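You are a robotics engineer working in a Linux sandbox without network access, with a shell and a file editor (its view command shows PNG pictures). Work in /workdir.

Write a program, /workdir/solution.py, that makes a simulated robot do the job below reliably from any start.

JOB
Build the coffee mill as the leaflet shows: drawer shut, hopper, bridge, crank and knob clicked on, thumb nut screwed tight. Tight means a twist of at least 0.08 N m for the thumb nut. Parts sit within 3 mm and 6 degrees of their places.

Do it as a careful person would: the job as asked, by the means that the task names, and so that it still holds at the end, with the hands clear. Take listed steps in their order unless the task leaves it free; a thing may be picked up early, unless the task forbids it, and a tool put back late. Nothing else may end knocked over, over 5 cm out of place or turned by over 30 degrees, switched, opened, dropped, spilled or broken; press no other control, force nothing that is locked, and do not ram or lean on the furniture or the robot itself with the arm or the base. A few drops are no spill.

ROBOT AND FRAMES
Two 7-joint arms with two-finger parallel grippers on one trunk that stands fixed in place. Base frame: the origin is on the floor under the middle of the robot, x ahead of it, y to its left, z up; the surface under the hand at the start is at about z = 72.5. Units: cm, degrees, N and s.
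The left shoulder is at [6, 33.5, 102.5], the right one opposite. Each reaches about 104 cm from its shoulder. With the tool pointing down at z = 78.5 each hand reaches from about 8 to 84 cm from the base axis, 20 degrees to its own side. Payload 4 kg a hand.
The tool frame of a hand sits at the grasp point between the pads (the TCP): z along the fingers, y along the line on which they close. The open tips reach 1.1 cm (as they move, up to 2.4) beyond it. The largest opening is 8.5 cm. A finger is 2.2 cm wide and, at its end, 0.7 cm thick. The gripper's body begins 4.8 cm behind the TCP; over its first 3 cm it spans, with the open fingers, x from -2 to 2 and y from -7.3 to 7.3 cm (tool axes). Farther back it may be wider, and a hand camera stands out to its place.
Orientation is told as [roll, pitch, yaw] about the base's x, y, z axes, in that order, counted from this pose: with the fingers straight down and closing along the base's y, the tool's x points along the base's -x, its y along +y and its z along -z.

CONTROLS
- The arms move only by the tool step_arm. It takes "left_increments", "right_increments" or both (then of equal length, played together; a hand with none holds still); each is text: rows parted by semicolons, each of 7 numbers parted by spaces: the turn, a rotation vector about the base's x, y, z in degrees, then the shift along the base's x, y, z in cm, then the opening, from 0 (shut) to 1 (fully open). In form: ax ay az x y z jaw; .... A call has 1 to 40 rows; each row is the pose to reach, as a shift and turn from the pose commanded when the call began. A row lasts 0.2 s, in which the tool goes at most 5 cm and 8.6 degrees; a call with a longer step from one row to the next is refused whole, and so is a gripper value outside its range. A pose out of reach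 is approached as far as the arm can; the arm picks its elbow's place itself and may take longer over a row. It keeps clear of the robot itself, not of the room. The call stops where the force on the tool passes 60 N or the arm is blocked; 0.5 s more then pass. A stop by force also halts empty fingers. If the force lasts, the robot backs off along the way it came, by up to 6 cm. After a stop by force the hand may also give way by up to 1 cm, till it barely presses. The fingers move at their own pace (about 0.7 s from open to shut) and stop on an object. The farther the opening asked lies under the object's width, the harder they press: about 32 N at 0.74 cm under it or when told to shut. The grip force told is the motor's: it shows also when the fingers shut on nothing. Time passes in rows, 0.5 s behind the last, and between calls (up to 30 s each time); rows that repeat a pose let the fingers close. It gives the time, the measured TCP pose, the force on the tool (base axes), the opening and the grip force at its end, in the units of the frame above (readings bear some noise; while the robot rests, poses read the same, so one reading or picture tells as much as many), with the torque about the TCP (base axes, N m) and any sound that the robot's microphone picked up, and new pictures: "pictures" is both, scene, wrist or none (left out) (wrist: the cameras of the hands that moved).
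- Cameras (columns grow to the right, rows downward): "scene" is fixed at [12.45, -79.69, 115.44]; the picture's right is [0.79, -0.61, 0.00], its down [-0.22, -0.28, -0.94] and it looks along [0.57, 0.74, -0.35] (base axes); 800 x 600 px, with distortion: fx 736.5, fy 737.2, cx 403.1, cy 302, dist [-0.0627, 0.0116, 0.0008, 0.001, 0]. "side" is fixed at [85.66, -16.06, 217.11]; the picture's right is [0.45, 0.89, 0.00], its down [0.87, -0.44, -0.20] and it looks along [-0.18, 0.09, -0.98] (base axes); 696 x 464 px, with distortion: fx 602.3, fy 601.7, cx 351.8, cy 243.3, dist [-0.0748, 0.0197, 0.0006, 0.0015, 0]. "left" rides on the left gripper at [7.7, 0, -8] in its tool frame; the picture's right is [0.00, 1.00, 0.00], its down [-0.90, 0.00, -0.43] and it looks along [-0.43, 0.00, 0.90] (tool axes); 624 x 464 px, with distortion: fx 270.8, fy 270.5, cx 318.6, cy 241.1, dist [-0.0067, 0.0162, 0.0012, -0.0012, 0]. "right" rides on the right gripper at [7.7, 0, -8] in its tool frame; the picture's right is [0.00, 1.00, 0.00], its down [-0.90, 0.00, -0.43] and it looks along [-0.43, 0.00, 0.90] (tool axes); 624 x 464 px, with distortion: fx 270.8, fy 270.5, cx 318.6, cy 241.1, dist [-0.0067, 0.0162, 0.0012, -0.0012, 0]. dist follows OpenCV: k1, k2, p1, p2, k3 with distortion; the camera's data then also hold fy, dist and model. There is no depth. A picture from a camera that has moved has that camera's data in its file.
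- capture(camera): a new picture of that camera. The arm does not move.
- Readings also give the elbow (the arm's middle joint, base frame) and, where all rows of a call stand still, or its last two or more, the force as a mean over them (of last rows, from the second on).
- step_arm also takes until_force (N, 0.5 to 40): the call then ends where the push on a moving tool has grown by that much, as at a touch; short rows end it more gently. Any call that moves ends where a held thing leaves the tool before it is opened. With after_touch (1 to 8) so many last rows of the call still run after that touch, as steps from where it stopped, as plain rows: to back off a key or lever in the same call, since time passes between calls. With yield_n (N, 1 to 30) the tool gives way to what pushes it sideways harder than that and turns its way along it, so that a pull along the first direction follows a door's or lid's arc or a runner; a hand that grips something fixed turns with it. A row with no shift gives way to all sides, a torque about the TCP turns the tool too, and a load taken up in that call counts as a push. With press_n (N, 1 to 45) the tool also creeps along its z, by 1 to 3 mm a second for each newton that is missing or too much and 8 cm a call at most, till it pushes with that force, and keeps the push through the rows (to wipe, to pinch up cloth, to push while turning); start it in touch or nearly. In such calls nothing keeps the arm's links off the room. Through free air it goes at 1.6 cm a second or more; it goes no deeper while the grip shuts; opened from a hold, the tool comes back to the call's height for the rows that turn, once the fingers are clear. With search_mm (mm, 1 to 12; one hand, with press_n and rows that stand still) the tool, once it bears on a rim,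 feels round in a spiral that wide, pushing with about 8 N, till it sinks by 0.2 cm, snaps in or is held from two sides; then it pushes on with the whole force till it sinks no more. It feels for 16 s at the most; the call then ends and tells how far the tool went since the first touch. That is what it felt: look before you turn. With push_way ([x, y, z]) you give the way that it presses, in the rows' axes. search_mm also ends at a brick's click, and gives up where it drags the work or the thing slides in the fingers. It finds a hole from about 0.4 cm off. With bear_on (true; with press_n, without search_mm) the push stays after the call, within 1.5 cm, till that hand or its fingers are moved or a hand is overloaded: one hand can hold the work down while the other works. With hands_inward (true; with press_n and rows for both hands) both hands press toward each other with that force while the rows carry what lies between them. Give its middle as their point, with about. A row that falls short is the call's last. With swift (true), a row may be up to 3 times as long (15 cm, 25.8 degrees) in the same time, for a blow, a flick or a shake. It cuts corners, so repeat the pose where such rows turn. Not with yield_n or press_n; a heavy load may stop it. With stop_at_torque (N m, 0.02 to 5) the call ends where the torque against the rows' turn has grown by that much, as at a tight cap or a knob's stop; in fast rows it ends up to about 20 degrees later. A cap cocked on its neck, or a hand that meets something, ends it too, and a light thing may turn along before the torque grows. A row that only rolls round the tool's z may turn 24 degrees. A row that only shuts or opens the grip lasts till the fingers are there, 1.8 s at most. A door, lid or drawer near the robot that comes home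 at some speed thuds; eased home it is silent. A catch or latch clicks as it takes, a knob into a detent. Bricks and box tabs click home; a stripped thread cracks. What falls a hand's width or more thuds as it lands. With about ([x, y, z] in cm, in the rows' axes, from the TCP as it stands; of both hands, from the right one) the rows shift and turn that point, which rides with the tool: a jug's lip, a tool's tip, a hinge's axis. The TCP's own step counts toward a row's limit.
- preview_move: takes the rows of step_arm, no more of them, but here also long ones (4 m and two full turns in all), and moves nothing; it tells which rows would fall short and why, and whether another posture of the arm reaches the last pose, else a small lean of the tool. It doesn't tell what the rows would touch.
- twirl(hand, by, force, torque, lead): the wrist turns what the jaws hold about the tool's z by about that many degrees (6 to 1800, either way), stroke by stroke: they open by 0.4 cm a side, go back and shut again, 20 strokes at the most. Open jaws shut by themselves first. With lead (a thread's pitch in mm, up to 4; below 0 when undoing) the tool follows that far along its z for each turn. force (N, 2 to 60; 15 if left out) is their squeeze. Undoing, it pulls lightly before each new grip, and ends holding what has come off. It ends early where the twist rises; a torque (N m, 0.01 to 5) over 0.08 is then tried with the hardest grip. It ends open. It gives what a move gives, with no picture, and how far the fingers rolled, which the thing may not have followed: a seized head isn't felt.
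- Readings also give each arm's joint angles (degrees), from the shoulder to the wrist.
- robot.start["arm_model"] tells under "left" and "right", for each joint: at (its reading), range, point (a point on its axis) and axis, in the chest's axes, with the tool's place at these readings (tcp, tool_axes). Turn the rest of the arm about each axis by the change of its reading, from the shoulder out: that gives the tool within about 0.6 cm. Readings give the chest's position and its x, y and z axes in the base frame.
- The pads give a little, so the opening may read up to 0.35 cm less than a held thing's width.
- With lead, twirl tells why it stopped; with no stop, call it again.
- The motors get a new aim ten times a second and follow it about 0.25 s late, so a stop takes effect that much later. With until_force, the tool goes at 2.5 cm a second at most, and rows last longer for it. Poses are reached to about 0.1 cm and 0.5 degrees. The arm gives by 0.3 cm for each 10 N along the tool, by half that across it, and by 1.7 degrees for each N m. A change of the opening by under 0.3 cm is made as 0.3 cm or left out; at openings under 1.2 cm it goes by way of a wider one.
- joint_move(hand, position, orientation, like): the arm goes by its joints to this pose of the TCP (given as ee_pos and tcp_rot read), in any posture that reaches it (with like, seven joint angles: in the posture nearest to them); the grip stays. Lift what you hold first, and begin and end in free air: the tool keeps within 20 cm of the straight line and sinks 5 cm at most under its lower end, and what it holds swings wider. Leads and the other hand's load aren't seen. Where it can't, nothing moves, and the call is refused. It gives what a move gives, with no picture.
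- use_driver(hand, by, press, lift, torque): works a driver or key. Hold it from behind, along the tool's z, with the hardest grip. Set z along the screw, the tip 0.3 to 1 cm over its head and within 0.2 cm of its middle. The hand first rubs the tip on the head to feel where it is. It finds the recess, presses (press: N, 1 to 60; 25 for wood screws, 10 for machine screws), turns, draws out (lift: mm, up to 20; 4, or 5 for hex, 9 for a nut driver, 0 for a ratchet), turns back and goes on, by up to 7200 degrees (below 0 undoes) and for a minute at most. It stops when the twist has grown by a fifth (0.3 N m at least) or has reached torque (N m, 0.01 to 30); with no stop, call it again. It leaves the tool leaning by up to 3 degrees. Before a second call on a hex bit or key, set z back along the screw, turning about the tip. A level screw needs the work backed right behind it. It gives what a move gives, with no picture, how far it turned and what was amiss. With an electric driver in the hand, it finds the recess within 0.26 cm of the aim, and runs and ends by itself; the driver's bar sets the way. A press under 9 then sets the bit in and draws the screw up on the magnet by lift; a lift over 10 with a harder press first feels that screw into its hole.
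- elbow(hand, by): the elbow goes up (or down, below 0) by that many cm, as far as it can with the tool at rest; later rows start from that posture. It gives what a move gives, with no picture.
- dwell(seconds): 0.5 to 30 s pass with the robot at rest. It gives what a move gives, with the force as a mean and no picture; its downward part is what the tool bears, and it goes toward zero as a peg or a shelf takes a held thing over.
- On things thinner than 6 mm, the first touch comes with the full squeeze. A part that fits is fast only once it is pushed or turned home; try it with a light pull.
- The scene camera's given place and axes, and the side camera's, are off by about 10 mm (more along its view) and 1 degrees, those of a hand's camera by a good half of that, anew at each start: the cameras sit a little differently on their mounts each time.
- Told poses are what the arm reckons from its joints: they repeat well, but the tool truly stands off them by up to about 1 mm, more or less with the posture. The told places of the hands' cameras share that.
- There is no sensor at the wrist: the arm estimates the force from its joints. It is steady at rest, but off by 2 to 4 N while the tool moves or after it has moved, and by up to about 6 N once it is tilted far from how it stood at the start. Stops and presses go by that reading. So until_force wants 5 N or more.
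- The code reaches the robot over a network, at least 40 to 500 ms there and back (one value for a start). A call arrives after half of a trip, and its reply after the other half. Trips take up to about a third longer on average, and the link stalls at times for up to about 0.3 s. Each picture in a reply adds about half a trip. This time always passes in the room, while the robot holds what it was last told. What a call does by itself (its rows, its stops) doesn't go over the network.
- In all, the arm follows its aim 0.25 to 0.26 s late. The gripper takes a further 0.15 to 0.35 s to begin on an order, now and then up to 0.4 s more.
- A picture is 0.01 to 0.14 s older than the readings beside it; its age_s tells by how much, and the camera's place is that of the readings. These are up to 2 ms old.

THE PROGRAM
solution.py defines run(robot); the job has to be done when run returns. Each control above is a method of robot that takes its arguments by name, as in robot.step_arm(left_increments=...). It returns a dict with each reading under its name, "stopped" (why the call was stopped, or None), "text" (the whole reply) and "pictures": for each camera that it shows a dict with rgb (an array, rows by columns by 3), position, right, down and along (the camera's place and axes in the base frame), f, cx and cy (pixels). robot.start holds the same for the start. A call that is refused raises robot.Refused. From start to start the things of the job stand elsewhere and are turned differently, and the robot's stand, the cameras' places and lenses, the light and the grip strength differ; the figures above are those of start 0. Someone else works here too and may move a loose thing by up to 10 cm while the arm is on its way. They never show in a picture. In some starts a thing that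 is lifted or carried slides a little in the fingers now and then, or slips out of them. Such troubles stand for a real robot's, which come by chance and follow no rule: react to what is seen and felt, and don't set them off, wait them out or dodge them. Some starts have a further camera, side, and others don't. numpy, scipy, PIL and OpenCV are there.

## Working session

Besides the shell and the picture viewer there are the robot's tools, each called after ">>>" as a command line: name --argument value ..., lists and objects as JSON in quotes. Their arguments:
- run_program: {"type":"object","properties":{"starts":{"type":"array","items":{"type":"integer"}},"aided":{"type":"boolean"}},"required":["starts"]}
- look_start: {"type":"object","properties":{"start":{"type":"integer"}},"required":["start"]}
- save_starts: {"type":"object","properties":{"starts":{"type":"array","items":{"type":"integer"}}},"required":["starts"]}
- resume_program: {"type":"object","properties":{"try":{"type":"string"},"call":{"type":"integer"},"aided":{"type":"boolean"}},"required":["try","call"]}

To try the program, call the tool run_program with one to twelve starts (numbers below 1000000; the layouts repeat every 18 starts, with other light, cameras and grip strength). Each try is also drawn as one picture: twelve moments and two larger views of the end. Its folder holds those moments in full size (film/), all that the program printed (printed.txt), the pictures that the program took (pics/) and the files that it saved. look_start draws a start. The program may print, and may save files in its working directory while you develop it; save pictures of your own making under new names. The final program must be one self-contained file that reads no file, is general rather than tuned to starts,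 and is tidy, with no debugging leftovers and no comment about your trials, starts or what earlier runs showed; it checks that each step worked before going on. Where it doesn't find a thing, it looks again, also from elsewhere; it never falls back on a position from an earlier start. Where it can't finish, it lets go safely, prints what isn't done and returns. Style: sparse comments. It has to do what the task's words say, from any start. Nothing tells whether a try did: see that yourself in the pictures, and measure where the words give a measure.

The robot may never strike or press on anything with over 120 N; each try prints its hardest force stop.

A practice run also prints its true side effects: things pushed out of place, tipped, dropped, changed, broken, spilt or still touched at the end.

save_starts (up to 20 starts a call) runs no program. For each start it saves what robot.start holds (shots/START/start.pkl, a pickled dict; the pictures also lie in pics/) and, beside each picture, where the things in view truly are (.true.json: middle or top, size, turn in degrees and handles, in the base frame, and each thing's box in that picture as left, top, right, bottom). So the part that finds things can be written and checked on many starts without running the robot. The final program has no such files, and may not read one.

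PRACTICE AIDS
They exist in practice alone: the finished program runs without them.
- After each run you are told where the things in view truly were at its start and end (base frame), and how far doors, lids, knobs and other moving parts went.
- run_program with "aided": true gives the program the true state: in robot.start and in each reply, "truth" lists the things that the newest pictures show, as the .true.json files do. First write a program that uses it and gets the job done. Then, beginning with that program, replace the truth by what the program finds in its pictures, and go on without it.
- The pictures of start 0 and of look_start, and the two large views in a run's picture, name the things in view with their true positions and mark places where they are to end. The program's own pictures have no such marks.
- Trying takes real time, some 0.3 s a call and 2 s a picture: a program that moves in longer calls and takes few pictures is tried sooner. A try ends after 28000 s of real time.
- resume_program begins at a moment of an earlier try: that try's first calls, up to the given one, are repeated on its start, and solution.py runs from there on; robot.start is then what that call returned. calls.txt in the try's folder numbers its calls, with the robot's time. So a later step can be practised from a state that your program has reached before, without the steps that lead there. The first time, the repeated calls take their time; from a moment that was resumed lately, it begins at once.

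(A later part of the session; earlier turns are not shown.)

```bash
cd /workdir; ls; wc -l src/*; cat src/f_job.py
```

```text
__pycache__
an_drawer.py
an_flip.py
an_knob.py
build.py
dev.py
devtail.py
ed.py
hook_drop.py
hook_stock.py
hook_toss.py
kn.sh
lg.sh
mc.py
mc1.txt
mc2.txt
mont.py
mounts.pkl
old
old2
ov
pics
pl.sh
runs
shots
show.py
sm.py
solution.py
src
src_035
start0
state.pkl
t.py
t1.py
t2.py
t3.py
t4.py
truth.py
v
  103 src/a_geometry.py
  188 src/b_shapes.py
  218 src/c_vision.py
  201 src/d_scene.py
  230 src/e_robot.py
  565 src/f_job.py
 1505 total
from e_robot import *


# ---------------------------------------------------------------- the job

SURE = 0.45
WHOLE_TABLE = (55, 0) + tiles(25, 55)


class Job:
    def __init__(self, robot):
        self.link = Link(robot)
        self.parts = make_parts()
        self.case, self.drawer, self.ring, self.spindle, self.hopper, self.bridge, self.collar, self.crank, self.nut, self.knob = self.parts
        self.scene = Scene(self.parts)
        self.left, self.right = self.hands = [Hand(self.link, name, self.scene) for name in ("left", "right")]
        self.mill, self.done = [self.case], []
        self.chance, self.boldness, self.shaken = np.random.default_rng(0), 0.0, False

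    def other(self, hand):
        return self.right if hand is self.left else self.left

    def use(self, hand):
        self.other(hand).park()
        return hand

    def turns(self):
        return sorted(self.hands, key=lambda hand: hand.parked)

    def nearer(self, point):
        return self.left if point[1] > self.case.pose.p[1] / 2 else self.right

    # ------------------------------------------------------------ looking

    def overview(self, hand):
        views = []
        for x, y in ((42, 36), (58, 36), (60, 12), (42, 12)):
            self.use(hand).travel(tool_pose((x, hand.side * y, TABLE + 25.5)))
            views.append(hand.look())
        return views

    def board_views(self, hand):
        middle = self.scene.boards[hand is self.right].middle
        views = (self.use(hand).look_at(middle + (x, 0, 0), 28, yaw, 0) for x, yaw in ((-6, 100), (12, 100), (13, 15), (-9, 15)))
        return [view for view in views if view]

    def take_stock(self):
        scene = self.scene
        for thing in scene.things:
            thing.pose = None
        far = [view for hand in self.turns() for view in self.overview(hand)]
        for board in scene.boards:
            scene.place(board, far, WHOLE_TABLE)
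        scene.place(self.case, far, scene.centre() + tiles(10, 10))
        close, near = [], {}
        for hand in self.turns():
            close += self.calibrate(hand, far)
            near[hand.side] = self.board_views(hand)
        self.find_front(far + close)
        scene.place(scene.leaflet, far + near[1] + near[-1], scene.centre() + (35, 0) + tiles(15, 20))
        for thing in scene.backdrop:
            thing.pose = fit(thing.shape, thing.pose, far + near[1] + near[-1], LEVEL, (12, 8, 5, 3, 2))
        for beaker in scene.beakers:
            beaker.pose = scene.spot(beaker, near[-1], scene.boards[1].middle[:2] + (20, -25) + tiles(20, 10))
        for part in sorted(self.parts[1:], key=lambda p: -p.shape.radius):
            area = scene.boards[part.side < 0].middle[:2] + tiles(20, 20)
            part.pose = scene.spot(part, near[part.side], area, TABLE + 0.5 * (part is self.spindle))
            if part is self.spindle and part.pose:
                scene.socket.pose = flat(*part.pose.p[:2], TABLE + 1.0)

    def calibrate(self, hand, far):
        """Corrects the camera's mount from views of the case's lid."""
        views = self.use(hand).survey(self.case.pose @ (0, 0, 8.2), 18, ((2, 0, -22), (0, 0, 0), (6, 90, 0), (0, 90, 22), (0, 180, 0)))
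        before = hand.mount.copy()
        pose = fit(LID, self.case.pose, views, LEVEL, (24, 16, 10, 6, 4, 3), calibrate=True)
        pose = fit(LID, pose, views + [view for view in far if view.mount is hand.mount], LEVEL, (12, 8, 5, 3, 2, 2, 1.5, 1.5), calibrate=True)
        if len(views) < 4 or match(LID, pose, views) < 0.45:
            hand.mount[:] = before
            raise Trouble("the case is not where it was seen")
        self.case.pose = pose
        return views

    def find_front(self, views):
        """Turns the case's pose so that its front is the face with the brass label, or else a face that was not seen."""
        def evidence(pose):
            facing = [view for view in views if unit(view.told.p - pose @ LABEL.mean(0)) @ pose.R[:, 1] < -0.2]
            contrasts = np.array([(view.tint_at(pose @ LABEL) - view.tint_at(pose @ BESIDE_LABEL)) @ (0, -1, 1) for view in facing])
            return np.nansum(np.minimum(contrasts, 0.8) - 0.25) / (len(facing) + 1)

        self.case.pose = max((self.case.pose @ spin(angle) for angle in self.case.spins(90)), key=evidence)

    def follow_mill(self, views, trust=1.0):
        """Measures the case anew, and moves what is on it along. Returns how far that was."""
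        old = self.case.pose
        views = self.scene.open_views(views, old @ (0, 0, 6), [self.case] + [hand.load for hand in self.hands])
        if max(view.clear[view.cells(old @ LID.points)].mean() for view in views) < 0.25:
            return 0.0
        pose = fit(LID, old, views, LEVEL, (8, 5, 3, 2, 1.5))
        score = match(LID, pose, views)
        for turns, reach, step, blur in ((span(6, 2), 2, 0.2, 2), (span(45, 5), 12, 0.5, 4)):
            if blur == 2 or score < 0.45:
                starts = search(LID, [old @ spin(a) for a in turns], grid(span(reach, step), span(reach, step), [0]), views, blur, blur, reach / 8)
                pose, score = max((pose, score + 0.05), best_fit(LID, starts + [pose], views, LEVEL), key=lambda found: found[1])
        if score < 0.4:
            raise Trouble("the mill is not where it was")
        shift, twist = pose.p - old.p, wrap(pose.yaw - old.yaw, 90)
        trust = trust if norm(shift) < 0.4 and abs(twist) < 2.5 else 1
        self.case.pose = flat(*(old.p + trust * shift)[:2], TABLE, old.yaw + trust * twist)
        for part in self.mill[1:]:
            part.pose = self.case.pose @ old.inv() @ part.pose
        return norm(shift) + abs(twist) / 8

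    def inspect(self, hand, part, guess):
        """The part's pose near the guess, and its match. Of poses that match alike, the one that explains most edges wins."""
        middle = guess @ part.shape.middle
        views = self.scene.open_views(hand.survey(middle, 14 + 1.2 * part.shape.radius), middle, [part, self.scene.socket])
        fits = [self.scene.refine(part, guess, views)]
        if guess is not part.pose or fits[0][1] < SURE:
            fits += self.scene.other_rests(part, fits[0][0], views)
        least = 0.8 * max(score for _, score in fits)
        return max((found for found in fits if found[1] >= least), key=lambda found: support(part.shape, found[0], views) @ (1, -0.2))

    def guesses(self, part):
        """Places to look for the part: where it was, then round there and on the lid, then all over the table."""
        def likeliest(views, area, count):
            found = self.scene.detect(part, views, area, part.rests)
            found += self.scene.detect(part, views, self.case.pose.p[:2] + tiles(5, 5), part.rests, TABLE + 7.8)
            return [pose for pose, _ in sorted(found, key=lambda item: -item[1])[:count]]

        if part.pose:
            part.last = part.middle
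            yield part.pose
        if part.last is not None:
            centre = np.array([*np.clip(part.last[:2], (30, -55), (80, 55)), TABLE])
            views = self.use(self.nearer(centre)).survey(centre, 30, ((0, 15, 12), (0, 105, 0), (0, 195, 12)))
            yield from likeliest(views, centre[:2] + tiles(20, 20), 2)
        yield from likeliest([view for hand in self.turns() for view in self.overview(hand) + self.board_views(hand)], WHOLE_TABLE, 4)

    def find(self, part):
        best = None, 0.35
        for guess in self.guesses(part):
            try:
                found = self.inspect(self.use(self.nearer(guess @ part.shape.middle)), part, guess)
            except Trouble:
                continue
            best = max(best, found, key=lambda item: item[1])
            if best[1] > SURE:
                break
        part.pose = best[0]
        if not part.pose:
            raise Trouble(f"the {part.name} was not found")

    # ------------------------------------------------------------ picking up and setting down

    def ranked(self, options):
        return sorted(options, key=lambda option: option[0] + self.boldness * self.chance.random())

    def place_for(self, hand, part, hold, grip, start, places):
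        """The easiest of the places for that grip, with its cost. A place is a cost and the part's poses on the way there."""
        options = []
        for cost, poses in self.ranked(places):
            tools, gaps = [pose @ grip for pose in poses], (hold.width, min(OPEN, hold.width + 1.2))
            if options and cost > options[0][0] + 1.5:
                break
            if tools[0].tilt > 80 and all(hand.room(tool, gap, [part]) > 0 for tool in tools for gap in gaps):
                cost += hand.arm.strain(*tools)
                options += [(cost, poses[0], tools[-1])] * int(cost < np.inf)
        return next(((cost, pose) for cost, pose, tool in self.ranked(options) if hand.connects(start, tool)), (np.inf, None))

    def plan(self, hand, part, places):
        """The easiest hold, grip and place that work together, or None."""
        best = np.inf, None
        grips = [(cost + (180 - tilt) / 30, hold, grip) for cost, hold, grip in part.grips() if (tilt := (part.pose @ grip).tilt) > 85]
        for cost, hold, grip in self.ranked(grips):
            tool = part.pose @ grip
            if cost > best[0] - 1.2:
                break
            if hand.room(tool, hold.width, [part]) <= 0 or any(hand.room(tool.backed(d), hold.opening) <= 0 for d in (0, 1, 2, 4, 6)):
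                continue
            cost += hand.arm.strain(tool, tool.backed(5))
            cost += 2 * max(0, 0.6 - hand.room(tool.backed(1), hold.opening, [part]))
            if cost < best[0] - 0.4:
                extra, place = self.place_for(hand, part, hold, grip, tool, places(part, hold, grip))
                best = min(best, (cost + extra, (hand, part, hold, grip, place)), key=lambda option: option[0])
        return best[1]

    def seat_places(self, part, hold, grip):
        """The crank may go on pointing anywhere, as it can be turned afterwards."""
        outs = hold.drop + part.slack, part.entry + 1.5
        turns = [(abs(a) / 45, a) for a in range(-180, 180, 30)] if part is self.crank else [(0, a) for a in part.spins(20)]
        return [(hold.drop + cost, [self.seat(part, out) @ spin(angle) for out in outs]) for cost, angle in turns]

    def rest_places(self, part, hold, grip):
        """On or just over a free spot, as nearly upright as the grip allows."""
        spot, lean = Pose(self.scene.free_ground(part)), unit(swing(grip.R[:, 2], -UP))
        return [(tilt / 5 + 1.5 * lift, [spot.raised(lift) @ spin(angle) @ part.lying(lean * tilt)])
                for tilt, lift, angle in grid(np.arange(0, 106, 15), (0, 1.5, 3), np.arange(0, 360, 30))]

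    def pick(self, hand, part, hold, grip):
        tool = part.pose @ grip
        self.use(hand).travel(hand.free_spot(tool, -tool.R[:, 2], hold.opening, 5), hold.opening)
        views = self.scene.open_views([hand.look()], part.middle, [part, self.scene.socket])
        again = fit(part.shape, part.pose, views, LEVEL)
        if match(part.shape, again, views) < 0.2 or norm(again @ part.shape.middle - part.middle) > 0.6:
            raise Trouble(f"the {part.name} has moved")
        hand.run(line(hand.aim, tool.backed(1), 1.2) + line(tool.backed(1), tool, 0.35), until_force=8)
        if norm(hand.at.p - tool.p) > 0.35:
            raise Trouble(f"the fingers met something on the way to the {part.name}")
        hand.grip(0)
        if abs(hand.gap - hold.width) > min(0.45, 0.7 * hold.width):
            raise Trouble(f"the fingers did not get hold of the {part.name}")
        hand.load, hand.hold, hand.held = part, hold, grip.inv()
        hand.withdraw(UP, 0.7)

    def put_down(self, hand, pose):
        tool = pose @ hand.held.inv()
        hand.travel(hand.free_spot(tool, UP, hand.gap))
        hand.go(tool.raised(-0.05), 0.3, until_force=7)
        hand.release()

    def pushes(self, part):
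        """Costs, points within the part and directions of pushes that give it more room."""
        scene, points = self.scene, part.pose @ part.shape.points[::4]
        under = [part] + scene.boards * int(points[:, 2].min() > TABLE + 0.6)
        for angle in range(0, 360, 30):
            way = spin(angle) @ (1, 0, 0)
            now, *later = (scene.clearance(points + d * way, under) for d in range(4))
            if np.min(later) > min(now.min(), 0) - 0.1:
                cost = 0.4 * min(norm(part.middle + 3 * way - board.middle) for board in scene.boards) - 3 * np.log(later[-1].clip(0) + 0.3).mean()
                for point in part.pose @ part.shape.inside:
                    yield cost + 0.3 * point[2] + 0.3 * abs(np.cross(way, point - part.middle)[2]), point, angle

    def plan_push(self, hand, part):
        """Where the shut finger tips begin and end the best push, or None."""
        tips = hand_points(0)[0]
        for _, point, angle in self.ranked(self.pushes(part)):
            way = spin(angle) @ (1, 0, 0)
            for lean, yaw in itertools.product([(0, 0, 0)] + [spin(angle + a) @ (25, 0, 0) for a in range(0, 360, 90)], (90, 270, 0, 180)):
                touch = tool_pose(point - 0.25 * UP, angle + yaw, lean).backed(tip_reach(0))
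                if hand.room(touch, 0, [part]) > 0.1:
                    first = next(tool for d in np.arange(1, 30, 0.5) if part.shape.depth(part.pose.inv() @ (tool := touch.moved(-d * way)) @ tips).max() < -0.5)
                    way_in = [first.backed(d) for d in (6, 4, 2, 0)] + [first.moved(d * way) for d in (1, 2, 3, 4)]
                    if all(hand.room(tool, 0, [part]) > 0.1 for tool in way_in) and hand.arm.strain(way_in[0], way_in[-1]) < 2.6:
                        return first, way_in[-1]
        return None

    def nudge(self, hand, part):
        push = self.plan_push(hand, part)
        if not push:
            raise Trouble(f"the {part.name} cannot be reached")
        self.use(hand).travel(push[0].backed(6), 0.0)
        if not hand.go(push[0], 0.7, until_force=8):
            hand.go(push[1], 0.4, until_force=8)
            hand.go(hand.aim.moved(0.15 * (push[0].p - push[1].p)))
        hand.go(hand.aim.backed(6))

    def check_grip(self, hand, views):
        """Measures whether the load has slid down or swung round between the pads. Returns about how far."""
        tool = spin(np.degrees(np.arctan2(*hand.at.R[:2, 1]))) @ Pose(R=hand.at.R)
        shape, views, pivot = hand.load.shape, [view.held_at(tool) for view in views], tool @ (0, 0, tip_reach(hand.gap) - 0.6)
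< truncated lines 308-326 >
... grid(span(6.5, 1.3), span(6.5, 1.3), [0.5])
        lane = pose @ grid(span(4.5, 1.5), np.arange(-20, -6, 1.5), [2.5])
        from_boards = scene.clearance(foot, [thing for thing in scene.things if thing not in boards]).min()
        from_parts = scene.clearance(np.concatenate([foot, lane]), [self.case, *boards]).min()
        if from_boards < 0.3 or from_parts < 1.0:
            return np.inf
        strain = max(hand.arm.strain(tool_pose(pose @ (0, 0, 23), 70 * hand.side)) for hand in self.hands)
        astray = max(0, abs(pose.p[0] - scene.centre()[0] - 2) - 3)
        return 2 * strain + 0.25 * astray + 0.3 * max(0, 1.5 - from_boards) + 0.2 * max(0, 7 - from_parts) + abs(wrap(pose.yaw + 90)) / 40

    def place_case(self):
        case = self.case
        spots = [flat(x, y, TABLE, -90) for x, y in self.scene.centre() + grid(np.arange(-7.5, 10, 1.5), span(9, 1.5))]
        bench = min(spots, key=self.bench_cost)
        for _ in range(4):
            hand = self.use(self.left if case.pose.p[1] > 0 else self.right)
            views = hand.survey(case.pose @ (0, 0, 8.2), 18, ((2, 0, -22), (0, 90, 0), (0, 180, 0)))
            self.follow_mill(views)
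            if abs(wrap(case.pose.yaw + 90)) < 12:
                self.find_front(views)
            if abs(wrap(case.pose.yaw + 90)) < 12 and self.bench_cost(case.pose) <= self.bench_cost(bench) + 0.6:
                return
            plan = self.plan(hand, case, lambda *_: [(0, [bench])]) or self.plan(self.other(hand), case, lambda *_: [(0, [bench])])
            if not plan:
                raise Trouble("the case cannot be taken")
            self.pick(*plan[:4])
            self.put_down(plan[0], bench)
        raise Trouble("the case does not stand right")

    # ------------------------------------------------------------ fitting parts

    def seat(self, part, out=0.0):
        """Where the part belongs, or that far out from there."""
        pose = self.case.pose @ Pose(part.seat + np.multiply(part.way, out))
        if part in (self.nut, self.knob):
            return flat(*(self.crank.pose @ (part.seat[0], 0, 1.2))[:2], pose.p[2], pose.yaw)
        if part in (self.collar, self.crank) or part is self.bridge and out > 1:
            axis = self.spindle.pose @ (0, 0, min(11, pose.p[2] + 0.5 - self.spindle.pose.p[2]))
            return flat(*axis[:2], pose.p[2], pose.yaw)
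        return pose

    def astray(self, part):
        """How far the part is from its seat; infinite where it is askew."""
        twist = abs(wrap(part.pose.yaw - self.case.pose.yaw, part.period)) if part in (self.drawer, self.bridge) else 0
        return norm(part.pose.p - self.seat(part).p) if part.pose.tilt < 10 and twist < 6 else np.inf

    def slide_in(self, hand, part, tool):
        """Slides the held drawer half way in, just above the case's floor."""
        hand.go(tool(part.entry + 0.4).raised(0.13), 0.6)
        hand.go(tool(4.5).raised(0.13), 0.4, until_force=7)
        return norm(hand.at.p - tool(4.5).p) < 1.0

    def lower(self, hand, part, tool):
        """Brings the held part down to its seat, feeling for the way where it catches."""
        def out_now():
            return hand.at.p[2] - tool(0).p[2]

        end, enough = hand.hold.drop - 0.15, hand.hold.drop + part.slack + 0.3 * (part in (self.ring, self.spindle))
        hand.go(tool(part.entry + 0.4), 0.6)
        for _ in range(3):
            rows = [hand.aim]
            for out in [1.8, 0.9, end] if part is self.bridge else [end]:
                if end <= out < out_now():
                    rows += line(rows[-1], tool(out), 0.2)
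            hand.run(rows, until_force=7)
            before = out_now()
            if before < enough or part is self.knob:
                break
            hand.play([hand.aim] * 3, press_n=9, search_mm=4, push_way=[0, 0, -1])
            if not enough < out_now() < before - 0.15:
                break
        return out_now() < enough

    def sight_pin(self, knob, views, unmasked):
        """How far the held knob has to go aside, judged from where it and the crank's pin show in the same picture."""
        crank = flat(*self.crank.pose.p[:2], self.seat(self.crank).p[2], self.crank.pose.yaw)
        starts = search(PIN, [crank], grid(span(1, 0.1), span(1, 0.1), [0]), views, 2, 3, 0.2)
        seen, score = best_fit(PIN, starts + [crank], views, SLIDING)
        return (seen.p - crank.p - fit(KNOB, knob, [unmasked], SLIDING).p + knob.p) * (score > 0.2)

    def insert(self, hand, part, angle):
        def tool(out):
            return self.seat(part, out).moved(aside) @ spin(angle) @ hand.held.inv()

        aside, above, misses = np.zeros(3), part.entry + 1.5, 0
        for _ in range(6):
            hand.travel(hand.free_spot(tool(above).moved(np.array([0, 10 * hand.side, 0])), UP, hand.gap, 0))
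            views = [hand.look()]
            hand.travel(tool(above))
            views.append(hand.look())
            slid = self.check_grip(hand, views)
            masked = [view.without([(part.shape, view.tool @ hand.held)]) for view in views]
            if max(slid, self.follow_mill(masked, 0.5 * (hand.at.tilt > 140))) > 0.8:
                continue
            aside = np.array([0.0, (0, 0, -0.13, 0.13, -0.26, 0.26)[misses], 0])
            if part is self.knob:
                aside += self.sight_pin(hand.at @ hand.held, masked, views[-1])
            if (self.slide_in if part is self.drawer else self.lower)(hand, part, tool):
                hand.release()
                return self.mill.append(part)
            hand.go(tool(above), 0.6)
            misses += 1
        raise Trouble(f"the {part.name} does not go in")

    def fetch(self, part):
        """Puts the part on the mill; one that lies badly is first set down in a better way, or pushed."""
        for _ in range(6):
            self.find(part)
            hands = [self.nearer(part.middle)]
            if not part.snap and self.astray(part) < part.slack:
                self.mill.append(part)
                return hands[0]
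            hands += [self.other(hands[0])] * int(abs(part.middle[1] - self.case.pose.p[1]) < 15)
            plans = ((self.plan(hand, part, places), places) for places in (self.seat_places, self.rest_places) for hand in hands)
            plan, places = next((item for item in plans if item[0]), (None, None))
            if plan:
                hand, *_, place = plan
                self.pick(*plan[:4])
                if places == self.seat_places:
                    self.insert(hand, part, place.yaw - self.seat(part).yaw)
                    return hand
                self.put_down(hand, place)
            else:
                self.nudge(hands[0], part)
            part.pose, part.last, self.boldness = None, part.middle, min(2.5, self.boldness + 0.3)
        raise Trouble(f"the {part.name} cannot be taken as it lies")

    def set_tips(self, hand, point, gap, yaws):
        """Brings the finger tips straight down to the point."""
        tools = [tool_pose(point + UP * tip_reach(gap), yaw) for yaw in yaws]
        tool = min(tools, key=lambda t: hand.arm.strain(t) + norm(turn_of(t.R @ hand.aim.R.T)) / 200 + 9 * (hand.room(t.raised(0.3), gap) < 0))
        hand.travel(hand.free_spot(tool, UP, gap), gap)
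        hand.go(tool, 0.6, until_force=8)

    def press_home(self, hand, part):
        gap, height = part.snap
        self.set_tips(hand, part.pose @ (0, 0, height) + UP * 0.4, gap, part.pose.yaw + np.arange(0, 360, 180 if part.period else 15))
        for force in (18, 28, 38):
            if not self.link.clicks:
                hand.play([hand.aim] * 7, press_n=force)
        hand.withdraw()
        if not self.link.clicks:
            self.mill.remove(part)
            raise Trouble(f"the {part.name} has not clicked")

    def shut_drawer(self, hand):
        tips = self.drawer.pose @ (0, -2.9 - 1.1 - 0.8, 1.2)
        self.set_tips(hand, tips, 0.0, self.case.pose.yaw + np.array([90, 270]))
        home = self.case.pose @ (0, self.drawer.seat[1] - 2.9 - 1.1 + 0.25, 0)
        hand.go(Pose((*home[:2], hand.aim.p[2]), hand.aim.R), 0.3, until_force=12)
        hand.go(hand.aim.moved(-1.5 * self.case.pose.R[:, 1]), 1.0)
        self.drawer.pose = self.seat(self.drawer)
        hand.withdraw()

    def turn_crank(self, hand, heading, tolerance):
        for _ in range(6):
            if self.measure(self.use(hand), self.crank) > 0.6:
                raise Trouble("the crank was not seen in its place")
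            crank = self.crank.pose
            angle = np.clip(wrap(heading - crank.yaw), -45, 45)
            if abs(angle) < tolerance:
                return
            self.set_tips(hand, crank @ (3.9, 0, 0.3), 3.0, crank.yaw + np.array([0, 180]))
            hand.grip(1.35)
            hand.run([hand.aim.turned((0, 0, a), crank.p) for a in np.linspace(0, angle, 12)], until_force=8)
            hand.grip(3.0)
            for part in self.mill[self.mill.index(self.crank):]:
                part.pose = part.pose.turned((0, 0, angle), crank.p)
            hand.withdraw()
        raise Trouble("the crank does not turn")

    def screw_nut(self):
        """The right hand bars the crank while the left one turns the nut."""
        self.turn_crank(self.left, -90, 15)
        self.left.park()
        bar = (flat(*self.crank.pose.p, self.crank.pose.yaw) @ spin(90) @ tool_pose((-2.1, -7.6, 0), 0, (60, 0, 0))).backed(tip_reach(0))
        self.right.travel(bar.backed(4), 0.0)
        self.right.go(bar, 1.0, until_force=8)
        self.set_tips(self.left, np.array([*self.nut.pose.p[:2], self.seat(self.nut).p[2] + 0.7]), 3.6, [60])
        for _ in range(5):
            reply = self.left.read(self.link("twirl", hand="left", by=720, force=15, torque=0.15, lead=1.0))
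            tight = "torque" in (reply["stopped"] or "")
            if tight:
                break
        self.left.aim, self.left.jaw = self.left.at, self.left.gap
        self.left.withdraw()
        self.right.go(self.right.aim.moved(-0.5 * self.crank.pose.R[:, 1]).backed(4), 1.0)
        if not tight:
            raise Trouble("the nut is not tight")

    def measure(self, hand, part):
        """Looks at the mill and tells how far the part is from its seat; infinite if it is not there."""
        angles = ((0, 0, -20), (0, 40, -10)) if part is self.drawer else ((0, 15, 0), (0, 115, 0))
        views = hand.survey(self.seat(part) @ (0, 0, part.shape.high[2]), 19, angles)
        self.follow_mill(views)
        if part in (self.spindle, self.hopper, self.bridge, self.collar):
            self.spindle.pose, score = self.measure_lean(views)
        if part is not self.spindle:
            shape = {self.drawer: PULL, self.ring: RING.piece(2, 1.9, 4)}.get(part, part.shape)
            views = [view.without([(LID, self.case.pose)] * (part is self.drawer)) for view in views]
            seat, outs = self.seat(part), np.outer(np.arange(0, part.slack + 0.3, 0.1), self.case.pose.R @ part.way)
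            starts = search(shape, [seat @ spin(a) for a in {self.crank: span(180, 2), self.bridge: span(20, 2)}.get(part, [0])], outs, views, 2, 3, 0.3)
            part.pose, score = best_fit(shape, starts + [seat], views, SLIDING if part is self.drawer else SEATED)
        return self.astray(part) if score > 0.28 else np.inf

    def measure_lean(self, views):
        foot = self.case.pose @ Pose(self.spindle.seat)
        shape = TIP if self.bridge in self.mill else SHAFT
        most = 1.5 if self.bridge in self.mill else 6
        leaning = [foot.turned((a, b, 0), foot.p) for a, b in grid(span(most, most / 4), span(most, most / 4))]
        starts = search(shape, leaning, np.zeros((1, 3)), views, 2, 3, 0.2)
        return best_fit(shape, [foot] + starts, views, (0.01, 0.01, 0.01, 3, 3, 0.1), foot.p)

    def mount(self, part):
        if self.shaken:
            self.stand_clear()
            self.follow_mill(self.nearer(self.case.middle).survey(self.case.middle, 32))
            if self.mill == [self.case]:
                self.place_case()
        hand = self.use(self.fetch(part) if part not in self.mill else self.left if part.side > 0 else self.right)
        out = self.measure(hand, part)
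        if out > part.slack + 0.1 and not (part.snap and self.link.clicks):
            self.mill.remove(part)
            raise Trouble(f"the {part.name} is not in its place")
        if part is self.drawer and out > 0.2:
            self.shut_drawer(hand)
        elif part is self.nut:
            self.screw_nut()
        elif part.snap and not self.link.clicks:
            self.press_home(hand, part)
        else:
            return
        if self.measure(self.use(hand), part) > 0.25 and not part.snap:
            raise Trouble(f"the {part.name} is not home")
        if part is self.nut:
            self.measure(hand, self.crank)

    # ------------------------------------------------------------ the whole

    def recover(self):
        for hand in self.hands:
            part = hand.load
            if part:
                place = part.pose
                if part.middle[2] > TABLE + 7.5:
                    grip = hand.held.inv()
                    place = self.place_for(hand, part, hand.hold, grip, hand.aim, self.rest_places(part, hand.hold, grip))[1] or place
                self.put_down(hand, place)
            elif not hand.parked and hand.room(hand.aim) < 1.0:
                hand.grip(min(OPEN, hand.gap + 1.5))
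                hand.withdraw()

    def persist(self, step, *args, tries=12):
        """Repeats the step until it works, choosing more freely after each failure that was not a slip."""
        self.boldness, self.shaken = 0.0, False
        for _ in range(tries):
            try:
                self.recover()
                step(*args)
                return True
            except Trouble as trouble:
                print(f"Trouble: {trouble}.")
                self.boldness, self.shaken = min(2.5, self.boldness + 0.4 * (not isinstance(trouble, Slip))), True
        return False

    def stand_clear(self):
        for hand in self.hands:
            hand.park()

    def build(self):
        if self.persist(self.take_stock, tries=3) and self.persist(self.place_case):
            for part in [part for part in self.parts[1:] if part not in self.done]:
                self.link.clicks = 0
                if not self.persist(self.mount, part):
                    break
                self.done.append(part)
            else:
                self.persist(self.turn_crank, self.right, self.case.pose.yaw, 3, tries=2)
                if not self.persist(self.mount, self.drawer, tries=3):
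                    self.done.remove(self.drawer)
        self.persist(self.stand_clear, tries=2)
        missing = [part.name for part in self.parts[1:] if part not in self.done]
        print("Not done: " + ", ".join(missing) if missing else "The coffee mill is built.")


def run(robot):
    Job(robot).build()
```

```bash
cd /workdir; sed -n 262,292p src/f_job.py; cat hook_toss.py; cat devtail.py
```

```text
        held = fit(shape, old, views, GRIPPED, (4, 3, 2, 1.5), pivot)
        slid = search(shape, [held.turned((0, a, 0), pivot) for a in span(24, 2)], np.outer(span(1.5, 0.1), UP), views, 2, 3, 0.2)
        other, score = best_fit(shape, [held] + slid, views, GRIPPED, pivot)
        if score < 0.18 - 0.1 * self.boldness:
            raise Trouble(f"the {hand.load.name} has shifted in the fingers")
        held = other if score > match(shape, held, views) + 0.08 else held
        shown = np.cross(held @ old.inv() @ pivot - pivot, unit(pivot - views[0].told.p))
        change = max(1.4 * norm(shown), norm(turn_of(held.R @ old.R.T)) / 7)
        if change > 0.28:
            hand.held = tool.inv() @ held
        return change

    # ------------------------------------------------------------ the case

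    def bench_cost(self, pose):
        """How poor a place this is for building, with the case's front to the robot."""
        scene, boards = self.scene, self.scene.boards
        foot = pose @ grid(span(6.5, 1.3), span(6.5, 1.3), [0.5])
        lane = pose @ grid(span(4.5, 1.5), np.arange(-20, -6, 1.5), [2.5])
        from_boards = scene.clearance(foot, [thing for thing in scene.things if thing not in boards]).min()
        from_parts = scene.clearance(np.concatenate([foot, lane]), [self.case, *boards]).min()
        if from_boards < 0.3 or from_parts < 1.0:
            return np.inf
        strain = max(hand.arm.strain(tool_pose(pose @ (0, 0, 23), 70 * hand.side)) for hand in self.hands)
        astray = max(0, abs(pose.p[0] - scene.centre()[0] - 2) - 3)
        return 2 * strain + 0.25 * astray + 0.3 * max(0, 1.5 - from_boards) + 0.2 * max(0, 7 - from_parts) + abs(wrap(pose.yaw + 90)) / 40

    def place_case(self):
        case = self.case
        spots = [flat(x, y, TABLE, -90) for x, y in self.scene.centre() + grid(np.arange(-7.5, 10, 1.5), span(9, 1.5))]
        bench = min(spots, key=self.bench_cost)
def setup(job):
    rng = np.random.default_rng(int(abs(job.left.at.p[0] * 1000 + job.right.at.p[1] * 777)) + SEED)
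    real, tossed = Job.fetch, set()

    def fetch(self, part):
        if part.name not in tossed and part.name in TOSS:
            tossed.add(part.name)
            want = 180 if rng.random() < UPSIDE and len(part.rests) > 2 else 90
            def places(part, hold, grip):
                spot = Pose(self.scene.free_ground(part))
                out = []
                for _ in range(150):
                    a = rng.choice([90, 270]) if part.period and want == 90 else rng.uniform(0, 360)
                    tilt = rng.uniform(60, 180)
                    out.append((abs(tilt - want) / 8 + 0.3 * (lift := rng.uniform(0, 5)), [spot.raised(lift) @ spin(rng.uniform(0, 360)) @ part.lying(spin(a + 90) @ (tilt, 0, 0))]))
                return out
            for _ in range(3):
                self.find(part)
                if abs(part.pose.tilt - want) < 42:
                    break
                hand = self.nearer(part.middle)
                plan = self.plan(hand, part, places)
                if plan:
                    self.pick(*plan[:4])
                    self.put_down(hand, plan[4])
                part.pose, part.last = None, part.middle
            log("DROPPED", part.name, want)
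        return real(self, part)
    Job.fetch = fetch


globals().update(SEED=0, UPSIDE=0.5, TOSS="ring hopper bridge collar crank nut")
setup(job)
_persist = Job.persist
Job.persist = lambda self, step, *a, tries=3: _persist(self, step, *a, tries=tries)
job.build()
import pickle, time, traceback, os
RESUME = None
HOOK = None
LOG = open("log.txt", "w", buffering=1)
DEPTH = [0]
STATE = {"n": 0, "truth": {}, "t": 0}
TRUE = {'case':'coffee mill case','drawer':'grounds drawer','ring':'burr ring','spindle':'burr spindle','hopper':'bean hopper','bridge':'bearing bridge','collar':'notched collar','crank':'mill crank','nut':'thumb nut','knob':'crank knob'}


def err(part, pose):
    t = STATE["truth"].get(TRUE[part.name])
    if not t or pose is None:
        return ""
    return " " + fmt(np.round(pose @ part.shape.middle - t["centre"], 2)) + f" tilt {pose.tilt:.0f}/{t['tilt']}"


def log(*a):
    LOG.write("  " * DEPTH[0] + " ".join(str(x) for x in a) + "\n")


def fmt(v):
    if isinstance(v, Pose):
        return f"<{v.p[0]:.2f} {v.p[1]:.2f} {v.p[2]:.2f} y{v.yaw:.1f} t{v.tilt:.1f}>"
    if isinstance(v, (Part, Hand)):
        return v.name
    if isinstance(v, View):
        return f"V{getattr(v, 'n', '')}"
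    if isinstance(v, (list, tuple)):
        return "[" + " ".join(fmt(x) for x in v[:5]) + ("..]" if len(v) > 5 else "]")
    if isinstance(v, np.ndarray):
        return str(np.round(v, 2).tolist()) if v.size < 8 else "arr"
    if isinstance(v, (float, np.floating)):
        return f"{v:.2f}"
    if isinstance(v, Hold):
        return f"H{v.width}"
    if callable(v):
        return v.__name__
    if isinstance(v, (Shape, Thing)):
        return type(v).__name__
    return str(v)[:60]


class Proxy:
    def __init__(self, robot, start):
        self._r, self.start, self.Refused = robot, start, robot.Refused

    def __getattr__(self, name):
        f = getattr(self._r, name)

        def call(**kw):
            STATE["n"] += 1
            n = STATE["n"]
            hand = kw.get("hand") or kw.get("camera") or ("left" if "left_increments" in kw else "right")
            short = {k: (v.count(";") + 1 if k.endswith("increments") else v) for k, v in kw.items() if k not in ("hand", "camera", "like", "orientation", "position")}
            try:
                r = f(**kw)
            except Exception as e:
                log(f"#{n} {name} {short} REFUSED {e}")
                raise
            STATE["t"] = r.get("t") or STATE["t"]
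            if r.get(hand + "_finger_gap") is not None:
                STATE[hand] = r[hand + "_finger_gap"]
            if r.get("truth"):
                for item in r["truth"]:
                    STATE["truth"][item.get("name")] = item
            if r.get("pictures"):
                pickle.dump({"pictures": r["pictures"], "truth": r.get("truth"), "gap": STATE.get(hand)}, open(f"p{n:03d}.pkl", "wb"))
            notes = [l for l in r["text"].split("\n") if any(w in l for w in ("heard", "left the tool", "out of reach", "rolled", "felt", "since the first", "sank", "went"))]
            if name == "capture":
                log(f"#{n} capture {hand} t={r.get('t')}", *notes)
            else:
                log(f"#{n} {name} {hand} {list(short.values())[0] if name == 'step_arm' else ''} {[(k, v) for k, v in short.items() if not k.endswith('increments')] or ''} t={r.get('t')}",
                    r.get(hand + "_ee_pos"), r.get(hand + "_tcp_rot"), "F", r.get(hand + "_wrist_force"), "gap", r.get(hand + "_finger_gap"),
                    ("STOP " + r["stopped"]) if r.get("stopped") else "", *notes)
            return r
        return call


def trace(cls, name):
    f = getattr(cls, name)

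    def wrapped(self, *a, **k):
        log(f"> {name}", *(fmt(x) for x in a))
        DEPTH[0] += 1
        t0 = time.process_time()
        held0 = a[0].held if name == "check_grip" else None
        try:
            r = f(self, *a, **k)
        except Trouble as e:
            DEPTH[0] -= 1
            log(f"! {name}: {e}")
            raise
        DEPTH[0] -= 1
        extra = ""
        part = next((x for x in a if isinstance(x, Part)), None)
        if part is not None and part.pose is not None:
            extra = "pose " + fmt(part.pose)
        if name == "check_grip":
            h = a[0]
            tool = a[1][-1].tool
            extra = f"CG {h.load.name} moved " + fmt(h.held @ h.load.shape.middle - held0 @ h.load.shape.middle) + " turned " + fmt(swing(held0.R[:, 2], h.held.R[:, 2])) + " ERR" + err(h.load, tool @ h.held) + " NOM" + err(h.load, tool @ held0)
        if name == "measure":
            extra += " seat " + fmt(self.seat(part)) + " ERR" + err(part, part.pose)
        if name == "find":
            extra += " ERR" + err(part, part.pose)
        if name in ("calibrate", "find_front", "follow_mill"):
            extra = "case " + fmt(self.case.pose) + (" mounts " + " ".join(fmt(h.mount) for h in self.hands) if name == "calibrate" else "")
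        if name == "take_stock":
            extra = " ".join(p.name + fmt(p.pose) for p in self.parts)
        log(f"< {name}", fmt(r) if r is not None else "", extra, f"cpu {time.process_time() - t0:.1f}")
        return r
    setattr(cls, name, wrapped)


for _n in [n for n in vars(Job) if not n.startswith("_") and callable(vars(Job)[n]) and n not in ("use", "nearer", "turns", "ranked", "seat", "bench_cost", "guesses", "build", "persist", "other", "place_for", "pushes", "astray", "seat_places", "rest_places")]:
    trace(Job, _n)

_play = Hand.play
POSTURES = []


def _logged_play(self, poses, jaw=None, **options):
    before = self.joints.copy()
    try:
        return _play(self, poses, jaw, **options)
    finally:
        POSTURES.append((STATE["n"], self.name, before, [(p.p, p.R) for p in poses], self.joints.copy()))
        elbow = self.arm.forward(self.joints)[1][3]
        if elbow[2] < 112:
            log("ELBOW", fmt(elbow))


Hand.play = _logged_play
_view_init = View.__init__


def _numbered(self, *a, **k):
    _view_init(self, *a, **k)
    self.n = STATE["n"]


View.__init__ = _numbered
_best_fit = best_fit


def best_fit(*a, **k):
    r = _best_fit(*a, **k)
    log("best_fit", fmt(r[0]), fmt(r[1]))
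    return r


_mount = Job.mount


def _saving(self, part):
    if not os.path.exists(f"state_{part.name}.pkl"):
        state = {"n": STATE["n"], "start": {k: self.link.robot.start[k] for k in ("arm_model", "chest position", "chest axes")},
                 "poses": [t.pose and (t.pose.p, t.pose.R) for t in self.scene.things], "mill": [p.name for p in self.mill], "done": [p.name for p in self.done],
                 "hands": [(h.mount.copy(), h.offset.copy(), h.parked, (h.aim.p, h.aim.R), h.jaw) for h in self.hands]}
        pickle.dump(state, open(f"state_{part.name}.pkl", "wb"))
        log(f"STATE {part.name} at call {STATE['n']}")
    return _mount(self, part)


Job.mount = _saving


def run(robot):
    start = dict(robot.start)
    if RESUME:
        state = pickle.load(open(RESUME, "rb"))
        start.update(state["start"])
        STATE["n"] = state["n"]
    job = Job(Proxy(robot, start))
    if RESUME:
        for thing, pose in zip(job.scene.things, state["poses"]):
            thing.pose = pose and Pose(*pose)
        job.mill = [p for p in job.parts if p.name in state["mill"]]
        job.done = [p for p in job.parts if p.name in state["done"]]
        for h, (m, o, parked, aim, jaw) in zip(job.hands, state["hands"]):
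            h.mount[:], h.offset, h.parked, h.aim, h.jaw = m, o, parked, Pose(*aim), jaw
        job.take_stock = job.place_case = lambda: None
    try:
        if HOOK:
            exec(open(HOOK).read(), globals(), {"job": job})
        else:
            job.build()
    except Exception:
        log(traceback.format_exc())
        print(traceback.format_exc()[-1200:])
    pickle.dump((POSTURES, {k: start[k] for k in ("arm_model", "chest position", "chest axes")}), open("postures.pkl", "wb"))
    print("calls", STATE["n"], "t", STATE["t"], "cpu", round(time.process_time()))
```

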